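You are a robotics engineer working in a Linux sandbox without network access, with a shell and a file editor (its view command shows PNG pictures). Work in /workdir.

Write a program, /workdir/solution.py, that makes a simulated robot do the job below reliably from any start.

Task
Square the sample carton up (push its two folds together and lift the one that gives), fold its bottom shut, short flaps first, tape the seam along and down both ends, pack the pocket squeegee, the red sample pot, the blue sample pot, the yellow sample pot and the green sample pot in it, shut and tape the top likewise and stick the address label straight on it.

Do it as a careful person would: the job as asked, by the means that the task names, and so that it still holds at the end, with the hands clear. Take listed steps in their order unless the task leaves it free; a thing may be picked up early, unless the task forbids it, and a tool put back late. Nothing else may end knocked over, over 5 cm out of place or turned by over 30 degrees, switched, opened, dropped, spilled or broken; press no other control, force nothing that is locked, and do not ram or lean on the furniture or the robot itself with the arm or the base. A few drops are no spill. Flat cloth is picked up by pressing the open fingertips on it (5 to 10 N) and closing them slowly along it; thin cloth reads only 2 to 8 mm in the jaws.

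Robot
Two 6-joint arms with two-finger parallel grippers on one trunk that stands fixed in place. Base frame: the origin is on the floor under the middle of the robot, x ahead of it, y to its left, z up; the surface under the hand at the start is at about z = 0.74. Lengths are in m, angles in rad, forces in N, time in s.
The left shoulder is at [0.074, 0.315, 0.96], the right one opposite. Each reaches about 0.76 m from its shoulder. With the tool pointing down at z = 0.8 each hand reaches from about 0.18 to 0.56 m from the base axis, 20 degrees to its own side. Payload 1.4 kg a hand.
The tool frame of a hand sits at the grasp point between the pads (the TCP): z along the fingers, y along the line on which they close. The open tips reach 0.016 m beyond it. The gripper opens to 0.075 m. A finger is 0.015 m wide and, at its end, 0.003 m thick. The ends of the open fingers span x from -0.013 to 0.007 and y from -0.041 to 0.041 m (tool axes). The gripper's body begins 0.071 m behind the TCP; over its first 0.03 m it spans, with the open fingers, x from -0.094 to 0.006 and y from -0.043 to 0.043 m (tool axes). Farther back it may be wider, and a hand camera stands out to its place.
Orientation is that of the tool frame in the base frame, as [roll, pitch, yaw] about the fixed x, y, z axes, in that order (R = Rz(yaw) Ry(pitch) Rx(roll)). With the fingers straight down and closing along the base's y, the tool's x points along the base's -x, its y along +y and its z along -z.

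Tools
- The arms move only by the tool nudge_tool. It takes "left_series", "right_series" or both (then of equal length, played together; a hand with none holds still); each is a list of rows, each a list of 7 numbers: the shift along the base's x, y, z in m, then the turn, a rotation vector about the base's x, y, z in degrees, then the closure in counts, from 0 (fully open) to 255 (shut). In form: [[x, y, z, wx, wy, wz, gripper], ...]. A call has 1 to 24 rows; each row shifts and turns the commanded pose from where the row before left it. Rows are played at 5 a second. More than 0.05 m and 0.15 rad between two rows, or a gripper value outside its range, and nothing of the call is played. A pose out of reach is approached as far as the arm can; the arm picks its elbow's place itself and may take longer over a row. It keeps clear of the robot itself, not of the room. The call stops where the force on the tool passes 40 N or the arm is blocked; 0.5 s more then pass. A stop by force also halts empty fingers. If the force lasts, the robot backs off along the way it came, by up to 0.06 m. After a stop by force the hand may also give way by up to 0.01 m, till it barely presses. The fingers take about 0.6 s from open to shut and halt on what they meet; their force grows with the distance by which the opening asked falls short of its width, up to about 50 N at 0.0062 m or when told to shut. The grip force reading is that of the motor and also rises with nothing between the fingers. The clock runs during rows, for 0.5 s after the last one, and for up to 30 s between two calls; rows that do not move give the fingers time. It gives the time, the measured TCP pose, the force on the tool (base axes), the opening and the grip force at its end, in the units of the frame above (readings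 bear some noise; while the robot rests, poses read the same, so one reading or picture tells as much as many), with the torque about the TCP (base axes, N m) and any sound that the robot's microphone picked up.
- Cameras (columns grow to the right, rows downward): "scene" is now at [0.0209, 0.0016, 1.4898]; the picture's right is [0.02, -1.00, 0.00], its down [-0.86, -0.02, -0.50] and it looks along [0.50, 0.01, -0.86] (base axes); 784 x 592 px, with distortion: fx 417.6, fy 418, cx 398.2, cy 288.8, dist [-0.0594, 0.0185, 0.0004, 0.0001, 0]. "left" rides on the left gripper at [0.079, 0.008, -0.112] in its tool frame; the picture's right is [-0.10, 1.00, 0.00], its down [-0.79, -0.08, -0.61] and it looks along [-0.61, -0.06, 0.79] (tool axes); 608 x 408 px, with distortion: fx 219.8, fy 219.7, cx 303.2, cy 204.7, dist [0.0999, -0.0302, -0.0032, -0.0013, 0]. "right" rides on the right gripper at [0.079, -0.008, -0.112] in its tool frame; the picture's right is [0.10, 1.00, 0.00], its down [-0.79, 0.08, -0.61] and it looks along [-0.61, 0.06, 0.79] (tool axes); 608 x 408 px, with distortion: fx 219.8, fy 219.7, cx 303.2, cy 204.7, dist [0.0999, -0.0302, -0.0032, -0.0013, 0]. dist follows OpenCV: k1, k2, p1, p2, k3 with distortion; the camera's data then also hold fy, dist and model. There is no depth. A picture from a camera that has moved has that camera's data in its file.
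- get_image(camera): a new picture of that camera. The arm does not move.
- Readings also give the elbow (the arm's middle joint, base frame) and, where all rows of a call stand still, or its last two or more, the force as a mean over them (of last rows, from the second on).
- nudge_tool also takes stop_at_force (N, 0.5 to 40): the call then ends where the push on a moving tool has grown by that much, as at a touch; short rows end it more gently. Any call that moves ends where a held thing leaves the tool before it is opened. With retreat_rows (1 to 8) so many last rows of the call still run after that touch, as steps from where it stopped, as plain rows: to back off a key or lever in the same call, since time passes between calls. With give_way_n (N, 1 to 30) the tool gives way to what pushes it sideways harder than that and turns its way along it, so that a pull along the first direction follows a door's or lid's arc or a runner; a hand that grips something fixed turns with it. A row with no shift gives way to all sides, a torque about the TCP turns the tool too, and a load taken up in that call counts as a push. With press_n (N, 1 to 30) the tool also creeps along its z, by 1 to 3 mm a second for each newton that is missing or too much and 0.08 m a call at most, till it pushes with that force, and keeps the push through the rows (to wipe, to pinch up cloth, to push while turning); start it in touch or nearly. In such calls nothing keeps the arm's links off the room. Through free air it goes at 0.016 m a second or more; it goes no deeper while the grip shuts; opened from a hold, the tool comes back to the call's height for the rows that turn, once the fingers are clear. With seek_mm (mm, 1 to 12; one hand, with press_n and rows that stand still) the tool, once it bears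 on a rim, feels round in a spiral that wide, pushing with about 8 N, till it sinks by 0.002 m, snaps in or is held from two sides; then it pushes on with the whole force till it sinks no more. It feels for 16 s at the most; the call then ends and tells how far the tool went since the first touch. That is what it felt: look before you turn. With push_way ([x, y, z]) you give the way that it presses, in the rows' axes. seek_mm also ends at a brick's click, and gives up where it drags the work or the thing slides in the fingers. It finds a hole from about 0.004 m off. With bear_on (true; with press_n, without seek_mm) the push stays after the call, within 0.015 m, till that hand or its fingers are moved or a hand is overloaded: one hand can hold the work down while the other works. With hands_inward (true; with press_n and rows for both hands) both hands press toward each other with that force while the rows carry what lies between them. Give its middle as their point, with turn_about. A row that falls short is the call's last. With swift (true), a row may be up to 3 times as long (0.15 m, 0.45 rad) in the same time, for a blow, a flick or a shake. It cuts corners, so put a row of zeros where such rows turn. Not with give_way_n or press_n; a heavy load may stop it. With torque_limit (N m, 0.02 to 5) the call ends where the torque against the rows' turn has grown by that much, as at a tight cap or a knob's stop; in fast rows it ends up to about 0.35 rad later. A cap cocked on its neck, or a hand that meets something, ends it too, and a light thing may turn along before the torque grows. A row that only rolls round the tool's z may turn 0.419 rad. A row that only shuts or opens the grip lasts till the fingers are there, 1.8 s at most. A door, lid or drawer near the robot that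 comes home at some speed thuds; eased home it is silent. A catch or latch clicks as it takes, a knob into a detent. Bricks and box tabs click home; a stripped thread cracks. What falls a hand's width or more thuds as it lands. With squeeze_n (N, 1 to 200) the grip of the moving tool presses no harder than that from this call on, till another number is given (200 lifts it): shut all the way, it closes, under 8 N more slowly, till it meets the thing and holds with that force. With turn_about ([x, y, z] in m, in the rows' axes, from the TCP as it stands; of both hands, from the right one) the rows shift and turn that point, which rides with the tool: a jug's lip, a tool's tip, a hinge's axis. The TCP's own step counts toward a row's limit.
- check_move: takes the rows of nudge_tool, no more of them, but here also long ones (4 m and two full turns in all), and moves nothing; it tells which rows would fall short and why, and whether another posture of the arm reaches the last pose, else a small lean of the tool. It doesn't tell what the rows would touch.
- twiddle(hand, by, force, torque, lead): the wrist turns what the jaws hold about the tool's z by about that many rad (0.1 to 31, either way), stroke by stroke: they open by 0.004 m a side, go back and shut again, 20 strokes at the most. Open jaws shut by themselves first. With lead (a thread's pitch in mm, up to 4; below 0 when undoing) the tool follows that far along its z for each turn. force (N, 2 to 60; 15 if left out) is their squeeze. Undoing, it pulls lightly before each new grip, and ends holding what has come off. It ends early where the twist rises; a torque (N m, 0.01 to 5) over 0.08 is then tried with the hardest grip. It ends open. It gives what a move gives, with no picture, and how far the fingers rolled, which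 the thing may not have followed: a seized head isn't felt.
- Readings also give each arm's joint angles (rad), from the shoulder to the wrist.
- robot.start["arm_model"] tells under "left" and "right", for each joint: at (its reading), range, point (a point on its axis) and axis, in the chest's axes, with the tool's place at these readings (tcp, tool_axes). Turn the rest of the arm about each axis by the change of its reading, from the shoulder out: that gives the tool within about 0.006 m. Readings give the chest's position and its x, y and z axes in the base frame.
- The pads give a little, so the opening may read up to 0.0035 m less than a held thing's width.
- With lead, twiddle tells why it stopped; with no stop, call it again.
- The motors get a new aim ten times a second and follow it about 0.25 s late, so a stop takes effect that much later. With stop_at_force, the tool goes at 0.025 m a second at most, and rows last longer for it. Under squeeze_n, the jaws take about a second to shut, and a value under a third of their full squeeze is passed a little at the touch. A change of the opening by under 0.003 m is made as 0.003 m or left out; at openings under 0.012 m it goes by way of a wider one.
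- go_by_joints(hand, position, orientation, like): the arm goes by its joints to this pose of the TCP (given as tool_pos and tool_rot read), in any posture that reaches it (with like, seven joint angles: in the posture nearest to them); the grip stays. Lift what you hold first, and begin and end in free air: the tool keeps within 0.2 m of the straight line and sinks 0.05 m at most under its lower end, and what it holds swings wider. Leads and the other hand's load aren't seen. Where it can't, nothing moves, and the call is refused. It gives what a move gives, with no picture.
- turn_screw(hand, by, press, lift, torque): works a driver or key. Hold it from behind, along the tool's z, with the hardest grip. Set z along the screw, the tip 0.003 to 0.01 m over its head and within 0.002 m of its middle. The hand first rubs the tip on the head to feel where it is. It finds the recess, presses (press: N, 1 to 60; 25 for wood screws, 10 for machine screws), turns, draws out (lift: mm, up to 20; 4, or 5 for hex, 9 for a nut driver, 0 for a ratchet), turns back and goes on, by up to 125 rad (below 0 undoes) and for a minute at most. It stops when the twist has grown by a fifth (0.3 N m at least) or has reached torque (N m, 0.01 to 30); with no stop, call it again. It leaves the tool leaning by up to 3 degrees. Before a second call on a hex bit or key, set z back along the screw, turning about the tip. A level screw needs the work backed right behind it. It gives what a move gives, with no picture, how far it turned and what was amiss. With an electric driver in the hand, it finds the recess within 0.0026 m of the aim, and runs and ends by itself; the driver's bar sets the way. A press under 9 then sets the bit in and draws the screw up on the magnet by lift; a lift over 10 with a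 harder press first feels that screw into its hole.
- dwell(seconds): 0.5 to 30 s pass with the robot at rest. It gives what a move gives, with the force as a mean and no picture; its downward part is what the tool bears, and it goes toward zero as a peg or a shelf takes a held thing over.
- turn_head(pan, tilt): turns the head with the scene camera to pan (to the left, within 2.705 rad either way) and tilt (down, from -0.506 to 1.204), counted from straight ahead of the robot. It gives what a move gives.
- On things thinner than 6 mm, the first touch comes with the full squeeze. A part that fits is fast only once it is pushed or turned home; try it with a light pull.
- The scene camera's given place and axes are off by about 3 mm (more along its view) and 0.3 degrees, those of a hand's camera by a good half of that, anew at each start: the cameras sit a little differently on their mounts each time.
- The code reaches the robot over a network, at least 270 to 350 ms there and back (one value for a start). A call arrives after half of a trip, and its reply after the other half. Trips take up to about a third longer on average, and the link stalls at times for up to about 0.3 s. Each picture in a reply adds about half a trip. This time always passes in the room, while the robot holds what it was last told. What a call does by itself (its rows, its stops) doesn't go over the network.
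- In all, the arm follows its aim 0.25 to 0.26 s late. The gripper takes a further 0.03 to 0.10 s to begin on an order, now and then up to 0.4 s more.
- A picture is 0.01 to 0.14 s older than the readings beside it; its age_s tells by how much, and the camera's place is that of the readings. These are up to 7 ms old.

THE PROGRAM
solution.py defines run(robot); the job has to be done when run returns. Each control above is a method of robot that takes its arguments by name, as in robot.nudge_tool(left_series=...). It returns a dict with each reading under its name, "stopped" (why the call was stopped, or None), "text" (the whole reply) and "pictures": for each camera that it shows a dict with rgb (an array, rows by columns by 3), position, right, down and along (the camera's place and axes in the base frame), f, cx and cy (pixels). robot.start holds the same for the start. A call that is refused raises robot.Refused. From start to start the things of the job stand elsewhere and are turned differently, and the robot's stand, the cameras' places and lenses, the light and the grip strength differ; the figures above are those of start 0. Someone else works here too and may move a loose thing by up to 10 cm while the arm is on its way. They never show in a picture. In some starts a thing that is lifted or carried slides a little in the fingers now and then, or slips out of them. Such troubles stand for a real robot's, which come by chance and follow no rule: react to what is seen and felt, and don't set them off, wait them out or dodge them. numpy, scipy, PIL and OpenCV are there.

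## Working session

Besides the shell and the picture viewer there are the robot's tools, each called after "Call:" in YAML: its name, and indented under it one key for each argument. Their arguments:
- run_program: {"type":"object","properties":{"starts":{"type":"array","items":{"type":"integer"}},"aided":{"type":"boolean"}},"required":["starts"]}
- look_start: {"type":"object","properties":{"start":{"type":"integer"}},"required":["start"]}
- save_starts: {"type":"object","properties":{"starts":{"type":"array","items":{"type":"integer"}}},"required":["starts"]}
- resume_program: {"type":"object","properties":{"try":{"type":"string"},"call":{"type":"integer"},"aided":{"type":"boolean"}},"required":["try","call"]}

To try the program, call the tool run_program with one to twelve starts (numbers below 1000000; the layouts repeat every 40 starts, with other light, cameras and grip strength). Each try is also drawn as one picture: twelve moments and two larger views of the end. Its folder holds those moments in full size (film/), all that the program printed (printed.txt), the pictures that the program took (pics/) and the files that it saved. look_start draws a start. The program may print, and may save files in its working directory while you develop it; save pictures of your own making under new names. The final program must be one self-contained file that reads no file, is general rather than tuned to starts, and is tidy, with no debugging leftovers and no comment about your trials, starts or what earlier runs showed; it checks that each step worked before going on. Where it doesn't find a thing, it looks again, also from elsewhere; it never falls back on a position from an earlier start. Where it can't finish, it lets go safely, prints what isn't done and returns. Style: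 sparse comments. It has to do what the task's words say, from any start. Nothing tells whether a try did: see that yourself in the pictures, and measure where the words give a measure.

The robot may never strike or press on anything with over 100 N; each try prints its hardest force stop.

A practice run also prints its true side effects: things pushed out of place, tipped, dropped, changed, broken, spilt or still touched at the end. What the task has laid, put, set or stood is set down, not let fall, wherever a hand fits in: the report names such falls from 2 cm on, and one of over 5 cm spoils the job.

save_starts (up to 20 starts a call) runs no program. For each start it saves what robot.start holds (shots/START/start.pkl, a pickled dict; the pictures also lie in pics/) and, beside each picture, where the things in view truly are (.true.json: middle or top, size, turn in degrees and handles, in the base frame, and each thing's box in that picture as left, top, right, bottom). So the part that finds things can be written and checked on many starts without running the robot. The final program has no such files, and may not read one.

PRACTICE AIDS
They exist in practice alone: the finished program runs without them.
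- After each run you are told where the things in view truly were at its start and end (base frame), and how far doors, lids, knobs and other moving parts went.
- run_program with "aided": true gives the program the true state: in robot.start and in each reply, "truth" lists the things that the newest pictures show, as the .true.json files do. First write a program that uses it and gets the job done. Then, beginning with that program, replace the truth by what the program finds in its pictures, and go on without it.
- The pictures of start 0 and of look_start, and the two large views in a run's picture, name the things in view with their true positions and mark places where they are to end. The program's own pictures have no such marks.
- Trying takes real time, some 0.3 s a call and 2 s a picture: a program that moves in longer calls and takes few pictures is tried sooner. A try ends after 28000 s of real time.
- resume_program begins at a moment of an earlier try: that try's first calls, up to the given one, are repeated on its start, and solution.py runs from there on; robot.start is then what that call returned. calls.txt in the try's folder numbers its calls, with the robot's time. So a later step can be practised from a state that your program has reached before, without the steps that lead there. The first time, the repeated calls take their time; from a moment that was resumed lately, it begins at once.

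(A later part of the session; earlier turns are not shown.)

```bash
cd /workdir/dev; cat job.py
```

```text
SHAPES = {'tray': RIM, 'feeder': FEEDER, 'gun': GUN, 'squeegee': SQUEEGEE, **dict.fromkeys(POTS, POT)}
TAPING = vec(0.43, -0.1, -53)
PANS, SEEN = (-0.1, 0.15, -0.35), 0.56


class Bench:
    """Finds the things and gets the hands and the carton to where a step needs them."""

    def __init__(self, robot):
        self.body = Body(robot)
        self.room = Room(self.body)
        self.things = self.room.things
        self.pan = self.view = self.seen = self.gun_home = None
        self.packed, self.backdrops = [], {}

    @property
    def carton(self):
        return self.things['carton'][1]

    @property
    def roll(self):
        return self.things['carton'][0].roll

    def expect(self, spot=None, roll=None, walls=None, short=None, long=None):
        x = self.carton.copy()
        for part, value in ((np.s_[:3], spot), (3, walls), ([5, 7], short), ([4, 6], long)):
            if value is not None:
                x[part] = value
        self.things['carton'] = Carton(self.roll if roll is None else roll), x

    def rim(self, x):
        return axes_of(x, MIDDLE[self.roll] + 0.047)

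    def top(self, x):
        return axes_of(x, MIDDLE[self.roll] + 0.053)

    def look(self, pan=PANS[0]):
        if self.pan != pan:
            self.body.call('turn_head', pan=pan, tilt=1.0)
            self.pan = pan
        self.view = self.body.look()
        return self.view

    def park(self, *hands):
        goals = {h: PARK[h] for h in hands or SIDE if np.linalg.norm(self.body.aim(h)[0] - PARK[h][0]) > 0.02}
        if goals:
            self.room.travel(**goals)

    def views(self, h):
        """Pictures of one side of the table, from the head and then from that side's hand."""
        self.park(h)
        for pan in (0.4, 0.1, 0.7):
            yield self.look(pan * SIDE[h])
        for turn in (0, -30, 30):
            R = rot(Z, turn * SIDE[h] + 15 * (h == 'left') - 15)
            self.room.travel(**{h: (vec(0.06, 0.3 * SIDE[h], 1.0) + 0.27 * R[:, 0], R @ rot(Y, -5) @ DOWN)})
            yield self.body.look(h)

    def spot(self, view, name):
        pots = [self.things[colour][1] for colour in POTS if colour in self.things]
        if name in POTS:
            return find_pot(view, name, self.on_carton)
        if name == 'squeegee':
            return find_squeegee(view, pots, self.on_carton)
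        if name == 'tray':
            return find_tray(view, self.things['squeegee'][1], pots) if 'squeegee' in self.things else None
        return {'feeder': find_label, 'gun': find_gun}[name](view)

    def on_carton(self, point):
        return bool((abs((point - self.carton[:2]) @ rot(Z, self.carton[2])[:2, :2]) < (HALF_L, HALF_W)).all())

    def search(self, h, *names):
        missing = list(names)
        for view in self.views(h):
            for name in list(missing):
                x = self.spot(view, name)
                if x is not None:
                    self.things[name] = SHAPES[name], x
                    missing.remove(name)
            if not missing:
                return
        raise Trouble('not found: ' + ', '.join(missing))

    def calibrate(self):
        """Learns how the arms and cameras truly stand. Gives a new picture, if the carton lay still meanwhile."""
        body = self.body
        swing(body, **PARK)
        views = [self.look(pan) for pan in (0.4, -0.55, -0.1)]
        view, (flat, share) = max(((view, find_flat(view)) for view in views[::-1]), key=lambda seen: min(seen[1][1], 0.8))
        if share < 0.5:
            raise Trouble('the flat carton was not found')
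        survey, good = Survey(body, view, flat), dict.fromkeys(SIDE, 0)
        for other in views:
            if other is not view:
                survey.add(other)
        for h in SIDE:
            for pose in survey_poses(body, h, flat, 6, 0):
                swing(body, **{h: pose})
                good[h] += survey.add(body.look(h))
            swing(body, **{h: PARK[h]})
        flat = survey.finish()
        self.things['carton'] = Carton(0), flat_carton(flat)
        view = self.look()
        return view if min(good.values()) > 2 and np.abs((find_flat(view)[0] - flat) * vec(1, 1, 0.15)).max() < 0.004 else None

    def take_stock(self):
        view = self.calibrate() or self.calibrate() or self.calibrate()
        if view is None:
            raise Trouble('the hands could not be checked against the carton')
        self.room.edge = find_table_edge(view)
        self.backdrops = {pan: backdrop(view if pan == PANS[0] else self.look(pan), self.carton) for pan in PANS}
        poster = next((ends for ends in map(find_poster, self.backdrops.values()) if ends is not None), None)
        if poster is not None:
            self.room.add_poster(poster)
        self.search('left', *POTS, 'squeegee', 'tray')
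        self.search('right', 'feeder', 'gun')
        self.gun_home = self.things['gun'][1]
        self.park()
        self.see_carton()

    def locate(self, pan=PANS[0], walls=0.0, short=0.0, long=0.0):
        """The carton in a new picture, with its angles free by so much, and how well it fits."""
        view, (shape, x) = self.look(pan), self.things['carton']
        if x[3] < 3 and not walls:
            flat, share = find_flat(view)
            return flat_carton(flat), share + 0.06
        view.backdrop = self.backdrops[pan]
        others, angles = self.room.solids(['carton']), vec(walls, long, short, long, short)

        def likely(guess):
            rough = fit(view, shape, guess, (0.12, 0.12, 35, walls, 0, 0, 0, 0), others, 7200)[0]
            return fit(view, shape, rough, (0.012, 0.012, 5, *angles), others)
        states = [x]
        if walls:
            states += [np.r_[x[:3], angle, x[4:]] for angle in (10, 35, 60, 88) if abs(angle - x[3]) > 12]
        for flap in np.flatnonzero(angles[1:]) + 4:
            states += [np.where(np.arange(8) == flap, angle, y) for y in states for angle in (5, 50) if abs(angle - x[flap]) > 22]
        fits = [fit(view, shape, x, (0.025, 0.025, 10, *angles), others, 2400 if any(angles) else 1200)] + [likely(y) for y in states]
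        x, share = max(fits, key=lambda seen: explained(view, shape, seen[0], others) * (1.05 if seen is fits[0] else 1))
        if walls and x[3] > 45:
            x = fit(view, MOUTH, x, (0, 0, 0, *angles), others, 200)[0]
        return x, share

    def see_carton(self, **free):
        for pan in PANS:
            x, share = self.locate(pan, **free)
            if share > SEEN:
                self.things['carton'], self.seen = (self.things['carton'][0], x), (pan, self.view)
                return x
        raise Trouble('the carton is not as it should be')

    def in_place(self):
        pan, before = self.seen
        view = self.look(pan)
        view.backdrop = before.backdrop
        return still_there(before, view, *self.things['carton']) > 0.72

    def ways_up(self, station, height, skip=()):
        return {h: way_up(self.room.judge(h, skip, self.body.opening(h), self.room.held[h]), pose, height) for h, pose in station.items()}

    def descend(self, ways):
        self.body.move(**{h: way[-2::-1] for h, way in ways.items()}, step=0.025)
        self.body.settle(*ways)

    def rise(self, height, *hands, skip=()):
        self.body.relax(*hands)
        self.body.move(**{h: way[1:] for h, way in self.ways_up({h: self.body.aim(h) for h in hands}, height, skip).items()}, step=0.03)

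    def begin(self, station, height, need=None, usual=None):
        """Brings the hands down to their first station at the carton, which is first put where the step has room."""
        for _ in range(4):
            if need:
                self.arrange(need, usual)
            ways = self.ways_up(station(self.carton), height)
            self.room.travel(**{h: way[-1] for h, way in ways.items()})
            if self.in_place():
                self.descend(ways)
                return self.carton
            self.park(*ways)
            self.see_carton()
        raise Trouble('the carton does not stay in its place')

    def finish(self, height, **free):
        self.rise(height, *SIDE)
        self.park()
        return self.see_carton(**free)

    def standing_room(self, roll, x):
        gap = Blocks(self.room.blocks(['carton'])).clearance(outline(roll, x))
        return min(gap - 0.008, 0.5 * (x[0] - self.room.edge - (0.095 if roll % 180 else 0.055)))

    def clamp_pitch(self, roll, *spots):
        """The room that both hands have on the carton at these spots, and their best pitch."""
        best = -1.0, 0
        for pitch in (45, 30, 58, 15):
            best = max(best, (self.room.spare([clamp(x, MIDDLE[roll], pitch, 0, 0.015) for x in spots]), pitch))
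            if best[0] > 0.012:
                break
        return best

    def arrange(self, need, usual):
        def worth(spot):
            x = np.r_[spot, self.carton[3:]]
            room = min(self.standing_room(self.roll, x), 0.012)
            if room > -0.01:
                room = min(room, need(x), self.clamp_pitch(self.roll, x)[0] if x[3] > 45 else 1.0)
            return room - 0.0007 * (((spot - usual) / vec(0.08, 0.08, 12)) ** 2).sum() - 0.1 * (room < -0.01)
        if worth(self.carton[:3]) > 0.009:
            return
        best = best_spot(worth, usual)
        for slack in (0.003, 0.006):
            if worth(self.carton[:3]) > worth(best) - slack:
                return
            (self.carry if self.carton[3] > 45 else self.slide)(best)

    def slide(self, spot):
        body = self.body
        body.jaws(left=0, right=0, rows=1)
        x = self.begin(lambda x: dragging(x, 0, 0.015), 0.08)[:3]
        body.move(**dragging(x, 3.5), step=0.008)
        count = int(max(np.linalg.norm(spot[:2] - x[:2]) / 0.02, abs(spot[2] - x[2]) / 8)) + 1
        way = [dragging(x + (spot - x) * min(1.0, k / count), 3.5) for k in range(1, count + 4)]
        body.follow(way, limit=5, yielding=SIDE, step=0.012)
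        body.let_up(*SIDE)
        self.expect(spot)
        self.finish(0.07)

    def take(self, pitch, need=None, usual=None):
        self.body.jaws(left=0, right=0, rows=1)
        height = MIDDLE[self.roll]
        x = self.begin(lambda x: clamp(x, height, pitch(x), 0, 0.02), 0.08, need, usual)
        self.body.through([clamp(x, height, pitch(x)), clamp(x, height, pitch(x), self.clamp_force())], step=0.008, rest=2)
        return x, pitch(x)

    def clamp_force(self):
        return 10 if self.packed else 6

    def put(self, spot, roll, pitch):
        height = MIDDLE[roll]
        self.body.through([clamp(spot, height - 0.002, pitch, self.clamp_force()), clamp(spot, height, pitch), clamp(spot, height, pitch, 0, 0.025)], step=0.008)
        self.expect(spot, roll)
        self.finish(0.08)

    def carry(self, spot):
        x, pitch = self.take(lambda x: self.clamp_pitch(self.roll, x, spot)[1])
        height, force = MIDDLE[self.roll] + 0.02, self.clamp_force()
        self.body.through([clamp(x, height, pitch, force)] + [clamp(y, height, pitch, force) for y in np.linspace(x[:3], spot, 5)[1:]], step=0.012, turn=0.05)
        self.put(spot, self.roll, pitch)

    def roll_over(self):
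        """Turns the carton a quarter turn forward between both hands."""
        roll, below, ahead = self.roll, MIDDLE[self.roll], FORWARD[self.roll]

        def station(x, spot, first, share, force=0.0):
            a = np.radians(88 * share)
            height = below * np.cos(a) + ahead * np.sin(a) + np.interp(share, (0, 0.7, 1), (0.02, 0.016, 0.006))
            return clamp(x[:3] + min(1.0, 2 * share) * (spot - x[:3]), height, first - 88 * share, force)

        def first_pitch(x):
            return max((66, 58, 73), key=lambda p: min(0.01, self.room.spare([clamp(x, below, p, 0, 0.015)])))

        def worth(spot):
            load = held_by(clamp(x, below, first)['left'], outline(roll, x))
            room = min(self.room.spare([station(x, spot, first, share) for share in (0.25, 0.5, 0.75)], loads=(load, NOTHING)),
                       self.room.spare([clamp(spot, ahead, first - 88, 0, 0.015)]), self.standing_room(roll + 90, np.r_[spot, x[3:]]),
                       self.clamp_pitch(roll + 90, spot)[0])
            return min(room, 0.012) - 0.0007 * (((spot - usual) / vec(0.05, 0.05, 8)) ** 2).sum()
        usual = vec(0.41, -0.06, -90)
        x, first = self.take(first_pitch, lambda x: self.room.spare([clamp(x, below, 66, 0, 0.015)]), usual)
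        spot = best_spot(worth, usual)
        self.body.through([station(x, spot, first, share, 6) for share in np.linspace(0, 1, 13)], step=0.02, turn=0.08)
        if roll == 90:
            self.expect(short=0, long=0)
        self.put(spot, roll + 90, first - 88)


def best_spot(worth, usual):
    best = vec(*usual)
    if worth(best) < 0.011:
        best = max((best + (x, y, turn) for x in (-0.09, -0.045, 0, 0.045) for y in (-0.08, -0.03, 0.02, 0.07) for turn in (-14, 0, 14)), key=worth)
    return climb(worth, best, (0.025, 0.025, 8), 90, 0.011)


def flat_carton(x):
    return vec(*x[:2] + 0.075 * _rz(x[2])[:2, 0], np.degrees(x[2]), 2, 0, 0, 0, 0)


class Folder(Bench):
    """Squares the carton, folds its flaps and tapes them."""

    def squaring_room(self, x):
        square = np.r_[tube(x, 0, 0, 0)[:2], x[2], 90, x[4:]]
        return min(self.room.spare([{'right': scooping(x, 0.275, 0, 0.03)}], (0, 0.03)), self.room.spare([{'right': squeezing(x, 0.37)}], (0, 0.075)),
                   self.room.spare([{'left': backstop(x, 48, 0, 0.01), 'right': shearing(x, a, 5, 0.01)} for a in (15, 115)]),
                   self.clamp_pitch(0, square)[0])

    def expect_walls(self, angle):
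        self.expect((*tube(self.carton, 0.075 * np.cos(np.radians(angle)), 0, 0)[:2], self.carton[2]), walls=angle)

    def open_tube(self):
        """Lifts the right fold and pushes it toward the left one until the walls part."""
        body = self.body

        def station(x):
            body.jaws(left=0, right=0.03, rows=1)
            return {'left': backstop(x, 30, 0.018, 0.008), 'right': scooping(x, 0.275, 0.018, 0.03)}
        x = self.begin(station, 0.08, self.squaring_room, (0.38, -0.12, -95))
        body.through([{'left': backstop(x, 30, gap=gap), 'right': scooping(x, along, -0.004, 0.03)} for gap, along in ((0.005, 0.27), (0, 0.24))], step=0.006)
        body.move(right=scooping(x, 0.235, 0.03, 0.03), step=0.01)
        body.grip['right'] = 0.0
        body.move(right=[scooping(x, 0.225, 0.04, 0.075), squeezing(x, 0.37)], step=0.006)
        for length in np.arange(0.355, 0.29, -0.01):
            if not body.move(right=squeezing(x, length), step=0.006, rest=2) or np.linalg.norm(body.pose('right')[0] - body.pose('left')[0]) < 0.277:
                break
        _, u, _ = axes_of(x)
        body.move(right=[shifted(body.pose('right'), d) for d in (0.03 * u - 0.02 * Z, 0.085 * u - 0.03 * Z, 0.1 * u)], step=0.012)
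        body.move(left=backstop(x, 30, 0.005, 0.008), step=0.01)
        self.expect(walls=14)
        self.finish(0.08, walls=12)
< truncated lines 322-347 >
...limit=6, yielding=['right'], step=0.01)
        body.jaws(left=0, right=0, rows=1)
        x = self.begin(station, 0.05)
        if braced:
            body.move(left=[backstop(x, 48, 0.004, -0.002), backstop(x, 48, gap=-0.002)], step=0.006)
        body.move(right=[on_tube(x, x[3], force) for force in (0, 12)], step=0.008)
        if braced:
            lead(np.arange(x[3] + 5, 101, 6))
            body.move(left=[backstop(x, 48, 0.004, 0.02), backstop(x, 60, 0.06, 0.07)], step=0.015)
            self.park('left')
        first = 98 if braced else x[3]
        lead([*np.linspace(first, angle, int(abs(angle - first) / 7) + 2)[1:], angle])
        self.look()
        body.wait(seconds)
        body.relax('right')
        body.move(right=[on_tube(x, a, 8 * (1 - share), 0.08 * (angle - x[3]) * (1 - share)) for a, share in zip(np.linspace(angle, 91, 6), np.linspace(0, 1, 6))], step=0.01)
        self.expect_walls(88)
        return self.finish(0.06, walls=16)[3]

    def square_up(self):
        seconds, back = 20, 90
        for _ in range(10):
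            angle = self.carton[3]
            if abs(angle - 90) < 1.6:
                return
            if angle < 5:
                self.expect(walls=2)
                self.open_tube()
            elif angle < 50:
                self.raise_walls()
            elif angle < 90:
                self.rock(137, seconds)
                seconds, back = 30, 90
            else:
                back -= 1.2 * (angle - 90)
                self.rock(back, 0.5)
        raise Trouble('the carton does not stay square')

    def fold_short(self):
        body, deepest = self.body, {'left': 135, 'right': 118 if self.packed else 135}

        def station(x, share, first=-25, pushing=1.0):
            angles = {h: first + share * (deepest[h] - first) for h in SIDE}
            return {h: on_short_flap(h, self.rim(x), a, pushing * np.interp(a, (-5, 0, 30, 140), (0, 0.08, 0.2, 0.42))) for h, a in angles.items()}
        for _ in range(3):
            first = self.carton[[5, 7]].min() - 25
            body.jaws(left=0, right=0, rows=1)
            x = self.begin(lambda x: station(x, 0, first, 0), 0.06, lambda x: self.room.spare([station(x, share) for share in (0, 0.4, 1)]), (0.41, -0.06, -88))
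            body.through([station(x, share, first) for share in np.linspace(0.07, 1, 14)], step=0.012)
            self.look()
            body.wait(30)
            body.through([station(x, share, 55, max(0.0, 1.6 * share - 0.6)) for share in np.linspace(1, 0, 8)], step=0.015)
            self.expect(short=85)
            if self.finish(0.06, short=20)[[5, 7]].min() > 55:
                return self.expect(short=88)
        raise Trouble('the short flaps do not stay down')

    def taping_room(self, x):
        top, r = self.top(x), ROLLER_RADIUS
        u, loads = top[1], (NOTHING, held_by((GRIP_AT, GRIP), GUN_BEADS))
        early = (WALL + 0.015, -0.055, 5), (WALL, 0.018, 8), (0.025, r, 15, -8 * Z)
        late = (-WALL - 0.008, r + 0.002, 33), (-WALL - 0.006, -0.012, 45), (-WALL, -0.058, 47, 4 * u), (-WALL - 0.02, -0.05, 32)
        return min(self.room.spare([{'left': on_seam(top, 18), 'right': rolling(top, *w)} for w in early], (0.036, 0.024), loads),
                   self.room.spare([{'left': on_corner(top, 12), 'right': rolling(top, *w)} for w in late], (0, 0.024), loads))

    def folding_room(self, x):
        rim = self.rim(x)
        room = self.room.spare([{'left': on_far_flap(rim, -22), 'right': on_flap_root(rim, 16)}, {'left': on_far_flap(rim, 88, 0.6)},
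                                {'left': holding_far_flap(rim, 88, 1.05), 'right': on_near_flap(rim, -22)}])
        return min(room, 0.009 + 0.25 * self.taping_room(x))

    def crease(self, h, first, station):
        """Leads one hand's long flap shut. A station is made from the angle, the moment and the other hand's counterpush."""
        for angle in (-8, 0, 6, 13, 21, 29, 37, 46, 55, 64, 73, 81, 88):
            if angle > first - 12:
                moment = np.interp(angle, (-5, 0, 10, 35, 90), (0, 0.2, 0.4, 0.48, 0.46))
                self.body.move(**station(angle, moment, 14 * moment * np.cos(np.radians(angle))), step=0.012)
                self.body.correct(h, 5, False)

    def fold_far(self):
        """The right hand keeps the carton in place and its short flap down."""
        body = self.body
        x = self.begin(lambda x: {'left': on_far_flap(self.rim(x), x[6] - 22), 'right': on_flap_root(self.rim(x), height=0.02)}, 0.07, self.folding_room, TAPING)
        rim = self.rim(x)
        body.follow([{'right': on_flap_root(rim, down)} for down in (2, 9, 16)], limit=4, yielding=['right'], step=0.008)
        self.crease('left', x[6], lambda a, moment, push: {'left': on_far_flap(rim, a, moment), 'right': on_flap_root(rim, 16, push)})
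        self.look()
        body.wait(8)
        body.relax('left')
        body.move(left=[on_far_flap(rim, a, max(0, a - 55) / 90) for a in (88, 78, 68, 58, 48, 30)], step=0.012)
        body.let_up('right')
        self.expect(long=(x[4], 48))

    def fold_near(self):
        """The left hand keeps the carton in place and the far flap down."""
        body = self.body
        x = self.begin(lambda x: {'left': holding_far_flap(self.rim(x), x[6] - 16), 'right': on_near_flap(self.rim(x), x[4] - 22)}, 0.05, self.folding_room, TAPING)
        rim = self.rim(x)
        body.follow([{'left': holding_far_flap(rim, x[6] + share * (88 - x[6]), 0.52 * share)} for share in (0, 0.25, 0.5, 0.75, 1)], limit=4, step=0.012)
        body.follow([{'left': holding_far_flap(rim, 88, moment)} for moment in (0.8, 1.05)], limit=4, yielding=['left'], step=0.012)
        self.crease('right', x[4], lambda a, moment, push: {'left': holding_far_flap(rim, 88, 1.05, push), 'right': on_near_flap(rim, a, moment)})
        self.look()
        body.wait(30)
        body.relax(*SIDE)
        body.through([{'left': holding_far_flap(rim, a, max(0, a - 55) / 90), 'right': on_near_flap(rim, a, max(0, a - 55) / 90)} for a in (88, 78, 68, 58, 48, 36)], step=0.012)
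        self.expect(long=52)

    def fold_long(self):
        for _ in range(5):
            self.body.jaws(left=0, right=0, rows=1)
            (self.fold_far if self.carton[6] < 32 else self.fold_near)()
            if self.finish(0.06, long=16)[[4, 6]].min() > 40:
                return
        raise Trouble('the long flaps do not stay down')

    def hover(self, h, name, grasp, opening):
        """Lowers an open hand round a thing after a close look at it."""
        for _ in range(4):
            shape, x = self.things[name]
            pose = grasp(x)
            self.body.jaws(**{h: opening}, rows=1)
            ways = self.ways_up({h: pose}, 0.085, [name])
            self.room.travel(**{h: ways[h][-1]})
            view = self.body.look(h)
            seen, share = fit(view, shape, x, (0.014, 0.014, 0 if name in POTS else 6), self.room.solids([name]))
            if share > 0.55:
                self.things[name] = shape, seen
                turn, o = rot(Z, seen[2] - x[2]), standing_at(x)[0]
                way = [(standing_at(seen)[0] + turn @ (p - o), turn @ R) for p, R in ways[h]]
                self.descend({h: way[1:]})
                self.descend({h: way[:2]})
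                return way[0]
            self.search(h, name)
        raise Trouble(f'the {name} is not where it was seen')

    def lift_gun(self, grasp):
        body = self.body
        for _ in range(3):
            pose = self.hover('right', 'gun', grasp, 0.06)
            body.jaws(right=0, rows=5)
            if 0.017 < body.width('right') < 0.03:
                x = self.things.pop('gun')[1]
                o, G = standing_at(x)
                self.room.held['right'] = held_by(pose, carried(GUN_BEADS, o + GUN_HEIGHT * Z, G))
                body.load['right'] = 3.7, (o + G @ vec(0.015, 0, GUN_HEIGHT) - pose[0]) @ pose[1]
                return x
            body.jaws(right=0.06)
            self.rise(0.09, 'right')
            self.search('right', 'gun')
        raise Trouble('the tape gun could not be gripped')

    def lay_gun(self, x, pose):
        body = self.body
        body.move(right=shifted(pose, 0.012 * Z), step=0.02)
        body.settle('right')
        body.move(right=pose, step=0.008)
        body.load['right'], self.room.held['right'], self.things['gun'] = (0.0, np.zeros(3)), NOTHING, (GUN, x)
        body.move(right=pose)
        body.jaws(right=0.06)
        self.rise(0.09, 'right', skip=['gun'])

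    @staticmethod
    def turned_gun(x, yaw):
        return vec(*x[:2] + ((rot(Z, x[2]) - rot(Z, yaw)) @ HUB)[:2], yaw)

    def wrist_turn(self, x):
        """How far the gun must be turned for the hand to take it with the camera toward its nose."""
        return next((turn for turn in range(0, 60, 2) if self.body.margin('right', on_handle(self.turned_gun(x, x[2] + turn))) > 0.09), 0)

    def turn_gun(self, yaw):
        grip = rot(Y, -5) @ DOWN
        x = self.lift_gun(lambda x: on_handle(x, grip=grip))
        way = [self.turned_gun(x, a) for a in np.linspace(x[2], yaw, 5)]
        self.body.move(right=[shifted(on_handle(y, grip=grip), 0.015 * Z) for y in way], step=0.015, turn=0.06)
        self.lay_gun(way[-1], on_handle(way[-1], grip=grip))

    def take_gun(self):
        x = self.things['gun'][1]
        if self.wrist_turn(x) > 8:
            self.turn_gun(x[2] + self.wrist_turn(x))
        self.lift_gun(lambda x: on_handle(x, self.wrist_turn(x)))
        self.room.held['right'] = held_by((GRIP_AT, GRIP), GUN_BEADS)
        self.rise(0.12, 'right')

    def return_gun(self):
        x = self.turned_gun(self.gun_home, self.gun_home[2] + self.wrist_turn(self.gun_home))
        ways = self.ways_up({'right': shifted(on_handle(x), 0.012 * Z)}, 0.11)
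        self.room.travel(right=ways['right'][-1])
        self.body.move(right=ways['right'][:0:-1], step=0.025)
        self.lay_gun(x, on_handle(x))

    def hold_seam(self):
        """Presses both long flaps shut with the left hand. Gives its pose for a push along the seam."""
        body = self.body
        body.jaws(left=0.07, rows=1)
        top = self.top(self.begin(lambda x: {'left': on_seam(self.top(x), 0, 0.055)}, 0.04))
        body.follow([{'left': on_seam(top, force, z)} for force, z in ((1, 0.032), (4, 0.022), (8, 0.012), (14, 0.002))], limit=3, step=0.012)
        body.jaws(left=0.036)
        body.relax('left')
        body.move(left=on_seam(top, 18), step=0.012)
        p, R = body.pose('left')

        def brace(push):
            return pressing((p, R), push * top[1] - 18 * Z, p + R @ PAD_EDGE)
        body.move(left=brace(0), step=0.012)
        self.expect(long=90)
        return brace

    def glide(self, top, *way):
        """Takes the gun through the air, round an edge of the carton."""
        self.body.relax('right')
        self.body.move(right=[rolling(top, *w) for w in way], step=0.01, turn=0.05)
        self.body.settle('right')

    def roll_tape(self, top, *way):
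        """Rolls the gun on the carton. Gives how far the roller stands from its aim at the end."""
        for w in way:
            self.body.follow([{'right': rolling(top, *w)}], limit=6, yielding=['right'], step=0.008, turn=0.05)
            lag = roller_of(self.body.pose('right')) - roller_of(self.body.aim('right'))
            if abs(lag[2]) > 0.03 or self.body.width('right') < 0.012:
                raise Trouble('the tape gun lost its way on the carton')
        return lag

    def start_tape(self, top, brace):
        """Sticks the tape's end to the right wall and rolls it up. Gives the carton's top as the roller felt it."""
        body, u = self.body, top[1]
        self.room.travel(right=rolling(top, WALL + 0.02, 0.05, 5))
        for force in (6, 8, 10):
            self.glide(top, (WALL + 0.012, -0.056, 5))
            self.roll_tape(top, (WALL, -0.056, 5, -2 * u))
            body.heard = ''
            body.move(left=brace(0.7 * force), right=rolling(top, WALL, -0.056, 5, -force * u), step=0.008)
            off = self.roll_tape(top, *[(WALL, z, 5, -force * u) for z in (-0.045, -0.033, -0.021, -0.011)]) @ u
            top = (top[0] + (off - np.clip(off, -0.005, 0.005)) * u, *top[1:])
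            body.relax('right')
            body.move(left=brace(0), right=rolling(top, WALL + 0.003, -0.007, 5), step=0.01)
            if 'rip' in body.heard:
                return top
            self.glide(top, (WALL + 0.012, -0.011, 5))
        raise Trouble('the tape does not stick')

    def lay_tape(self, top):
        body, u, r = self.body, top[1], ROLLER_RADIUS

        def along(*places):
            return [(s, r, np.interp(s, (-0.1, -0.02, 0.025, 0.1), (32, 20, 15, 12)), -np.interp(s, (-0.1, -0.06), (6, 8)) * Z) for s in places]
        self.glide(top, (WALL + 0.002, 0.018, 8), (HALF_L - 0.01, 0.018, 12))
        self.roll_tape(top, (HALF_L - 0.011, r, 12, -3 * Z), *along(0.095, 0.078, 0.06, 0.042, 0.025))
        body.let_up('left')
        body.move(left=shifted(on_seam(top, 0, 0.025), -0.02 * u), step=0.015)
        body.jaws(left=0, rows=1)
        body.move(left=[on_corner(top, 0, 0.03), on_corner(top, 0, 0.012)], step=0.02)
        body.settle('left')
        body.follow([{'left': on_corner(top, force)} for force in (3, 8, 14)], limit=3, yielding=['left'], step=0.012)
        self.roll_tape(top, *along(0.02, 0, -0.02, -0.04, -0.06, -0.08, -0.095))
        self.glide(top, (-0.098, r + 0.002, 32), (-0.105, r + 0.008, 32), (-WALL - 0.008, r + 0.002, 33))
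        self.glide(top, (-WALL - 0.008, -0.002, 38), (-WALL - 0.006, -0.012, 45))
        self.roll_tape(top, (-WALL, -0.012, 46, 2 * u), *[(-WALL, z, 47, 4 * u) for z in (-0.014, -0.024, -0.036, -0.048, -0.058)])
        body.heard = ''
        for lean in (42, 37, 32, 28, 24):
            if lean > 35 or 'snap' not in body.heard:
                self.roll_tape(top, (-WALL, -0.058, lean, 4 * u))
        body.relax('right')
        body.move(right=[rolling(top, *w) for w in ((-WALL - 0.002, -0.058, 32), (-WALL - 0.02, -0.05, 30), (-WALL - 0.02, 0, 22), (-WALL - 0.015, 0.06, 15))], step=0.012)
        body.move(right=rolling(top, 0.15, 0.07, 10))

    def is_taped(self):
        c, u, w = self.top(self.see_carton())
        end = c - (HALF_L + 0.002) * u
        return taped_share(self.seen[1], c - 0.09 * u, c + 0.09 * u, w) > 0.6 and taped_share(self.seen[1], end - 0.015 * Z, end - 0.04 * Z, w) > 0.2

    def tape(self):
        for _ in range(2):
            self.arrange(self.taping_room, TAPING)
            self.take_gun()
            self.see_carton()
            brace = self.hold_seam()
            self.lay_tape(self.start_tape(self.top(self.see_carton()), brace))
            self.body.let_up('left')
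            self.rise(0.07, 'left')
            self.return_gun()
            self.park()
            if self.is_taped():
                return self.expect(short=90)
        raise Trouble('the tape does not lie on the seam')
```

```bash
cd /workdir/dev; cat dv.py; cat p5.py; grep -n "WELL\|^MIDDLE\|^POT\|^SQUEEGEE\|HALF_L\b.*=\|^FORWARD" see.py find.py poses.py kin.py | head -20; ls ../runs/062*/ ../runs/062*/film ../runs/062*/v
```

```text
import os, pickle, json, sys, glob, time
for _f in ('kin','cam','arms','see','find','room','poses','job','pack'): exec(open(f'/workdir/dev/{_f}.py').read())
np.set_printoptions(precision=4,suppress=True,linewidth=160)
def load(path):
    pic,last,truth=pickle.load(open(path,'rb'))
    return View(pic),last,{t['name']:t for t in (truth or [])}
def lv(run,n):
    f=glob.glob(f'/workdir/runs/{run}*/v/{n:04d}_*.pkl')[0]
    v=View.__new__(View); v.__dict__.update(pickle.load(open(f,'rb'))); v.free,v.slopes,v.backdrop=None,{},None; return v
def start_view(s,cam='scene'):
    d=pickle.load(open(f'/workdir/shots/{s}/start.pkl','rb')); v=View(d['pictures'][cam]); v.name=cam; v.given=v.p,v.R
    v.hands={h:(np.array(d[h+'_tool_pos']),Rotation.from_euler('xyz',d[h+'_tool_rot']).as_matrix(),d[h+'_gripper_width']) for h in SIDE}
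    v.truth={t['name']:t for t in json.load(open(f'/workdir/shots/{s}/pics/000_{cam}.true.json'))['things']}
    return v
def ortho(v,o,ex,ey,ur,vr,res=0.0005,grid=0.01,gain=1.0):
    us=np.arange(ur[0],ur[1]-1e-9,res); vs=np.arange(vr[1],vr[0]+1e-9,-res)
    P=o+us[None,:,None]*ex+vs[:,None,None]*ey
    px=v.project(P).astype(np.float32)
    im=cv2.remap(v.rgb,px[...,0],px[...,1],cv2.INTER_CUBIC)[...,::-1]
    im=(255*(im/255.)**(1/gain)).astype(np.uint8).copy()
    if grid:
        for u in np.arange(np.ceil(ur[0]/grid)*grid,ur[1],grid):
            for w in np.arange(np.ceil(vr[0]/grid)*grid,vr[1],grid):
                c=(int(round((u-ur[0])/res)),int(round((vr[1]-w)/res)))
                big=abs(u/grid/5-round(u/grid/5))<.01 and abs(w/grid/5-round(w/grid/5))<.01
                cv2.circle(im,c,2 if big else 1 if grid/res>25 else 0,(255,255,0),-1)
                if big: cv2.putText(im,f'{u*1000:.0f},{w*1000:.0f}',(c[0]+3,c[1]-3),0,0.33,(255,255,0),1,cv2.LINE_AA)
    return im
def sheet(name,ims,cols):
    H=max(a.shape[0] for a in ims);W=max(a.shape[1] for a in ims)
    ims=[cv2.copyMakeBorder(a,0,H-a.shape[0],0,W-a.shape[1],0) for a in ims]
    while len(ims)%cols: ims.append(np.zeros_like(ims[0]))
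    cv2.imwrite('/workdir/pics/'+name+'.png',np.vstack([np.hstack(ims[i:i+cols]) for i in range(0,len(ims),cols)]))
from p1 import *
j=world(16); j.expect((.386,-.002,-70),270,89); x=j.carton; o,C=standing_at(x); B=Blocks(j.inside(x))
def pose(s,w,z,turn,roll,pitch):
    R=C@tilted(turn,roll,pitch); return o+C@vec(s,w,z)-R@PINCH,R
def room(*a,width=.062): return B.clearance(np.concatenate(arm_beads('left',pose(*a),width)))
for z,w,ss in ((.02,0,(.0,.01,.02,.03,.04)),(.045,0,(0,.005,.01,.015,.02,.03,.045,.06,.075)),(.043,.034,(.005,.01,.015,.02,.03,.045,.06,.075,.08)),(.043,-.034,(.01,.015,.045,.075)),(.09,.034,(.015,.075)),(.09,0,(.02,.06)),(.13,0,(.02,.06)),(.13,.034,(.015,.075))):
    for s in ss:
        d=(0,w*400,s*550)
        for size in (1,.4): d=climb(lambda d:room(s,w,z,*d)-.00003*(abs(d[0])+abs(d[1])),d,size*vec(5,5,6),150)
        print(z,w,s,d.round(),f'{room(s,w,z,*d)*1000:.0f} m{j.body.margin("left",pose(s,w,z,*d)):.2f}')
find.py:3:POTS = {'red': 2, 'blue': 221, 'yellow': 52, 'green': 135}
find.py:4:HALF_L, HALF_W, FLAP = 0.107, 0.0765, 0.075
find.py:5:MIDDLE = {0: 0.0785, 90: 0.126, 180: 0.0785, 270: 0.0528}
find.py:96:POT = Shape(drums=[((0, 0, 0.025), 0.027, 0.0208)], rings=[((0, 0, 0.046), 0.027)])
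find.py:97:SQUEEGEE = Shape([((0, 0.011, 0.015), (0.045, 0.016, 0.011)), ((0, -0.016, 0.015), (0.045, 0.011, 0.003))])
poses.py:3:FORWARD = {0: 0.126, 90: 0.0785, 180: 0.0528}
poses.py:11:WELL = Shape([((s * 0.1245, 0, 0.09), (0.02, 0.115, 0.09)) for s in (-1, 1)] + [((0, s * 0.0945, 0.09), (0.145, 0.02, 0.09)) for s in (-1, 1)])
poses.py:12:POT_BEADS = np.c_[np.concatenate([ring_edges(0.024).reshape(-1, 3)[::3] + z * Z for z in (0.007, 0.043)]), np.full(32, 0.003)]
poses.py:13:SQUEEGEE_BEADS = np.concatenate([beads((-0.042, y, z), (0.042, y, z), 0.003, 7) for y in (-0.024, 0, 0.024) for z in (0.007, 0.023)])
../runs/062_start16/:
calls.txt
film
film.png
log.txt
pics
printed.txt
solution.py
state_10.pkl
state_8.pkl
state_9.pkl
trace.txt
v

../runs/062_start16/film:
00_965s.png
01_966s.png
02_973s.png
03_1043s.png
04_1066s.png
05_1119s.png
06_1142s.png
07_1168s.png
08_1189s.png
09_1217s.png
10_1224s.png
11_1244s.png

../runs/062_start16/v:
0430_scene.pkl
0433_scene.pkl
0442_scene.pkl
0445_left.pkl
0463_left.pkl
0472_scene.pkl
0482_left.pkl
0484_scene.pkl
0488_left.pkl
0497_scene.pkl
0510_left.pkl
0512_scene.pkl
0516_left.pkl
0525_scene.pkl
0536_scene.pkl
0538_scene.pkl
0550_scene.pkl
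0552_scene.pkl
0564_scene.pkl
0566_scene.pkl
0577_scene.pkl
```

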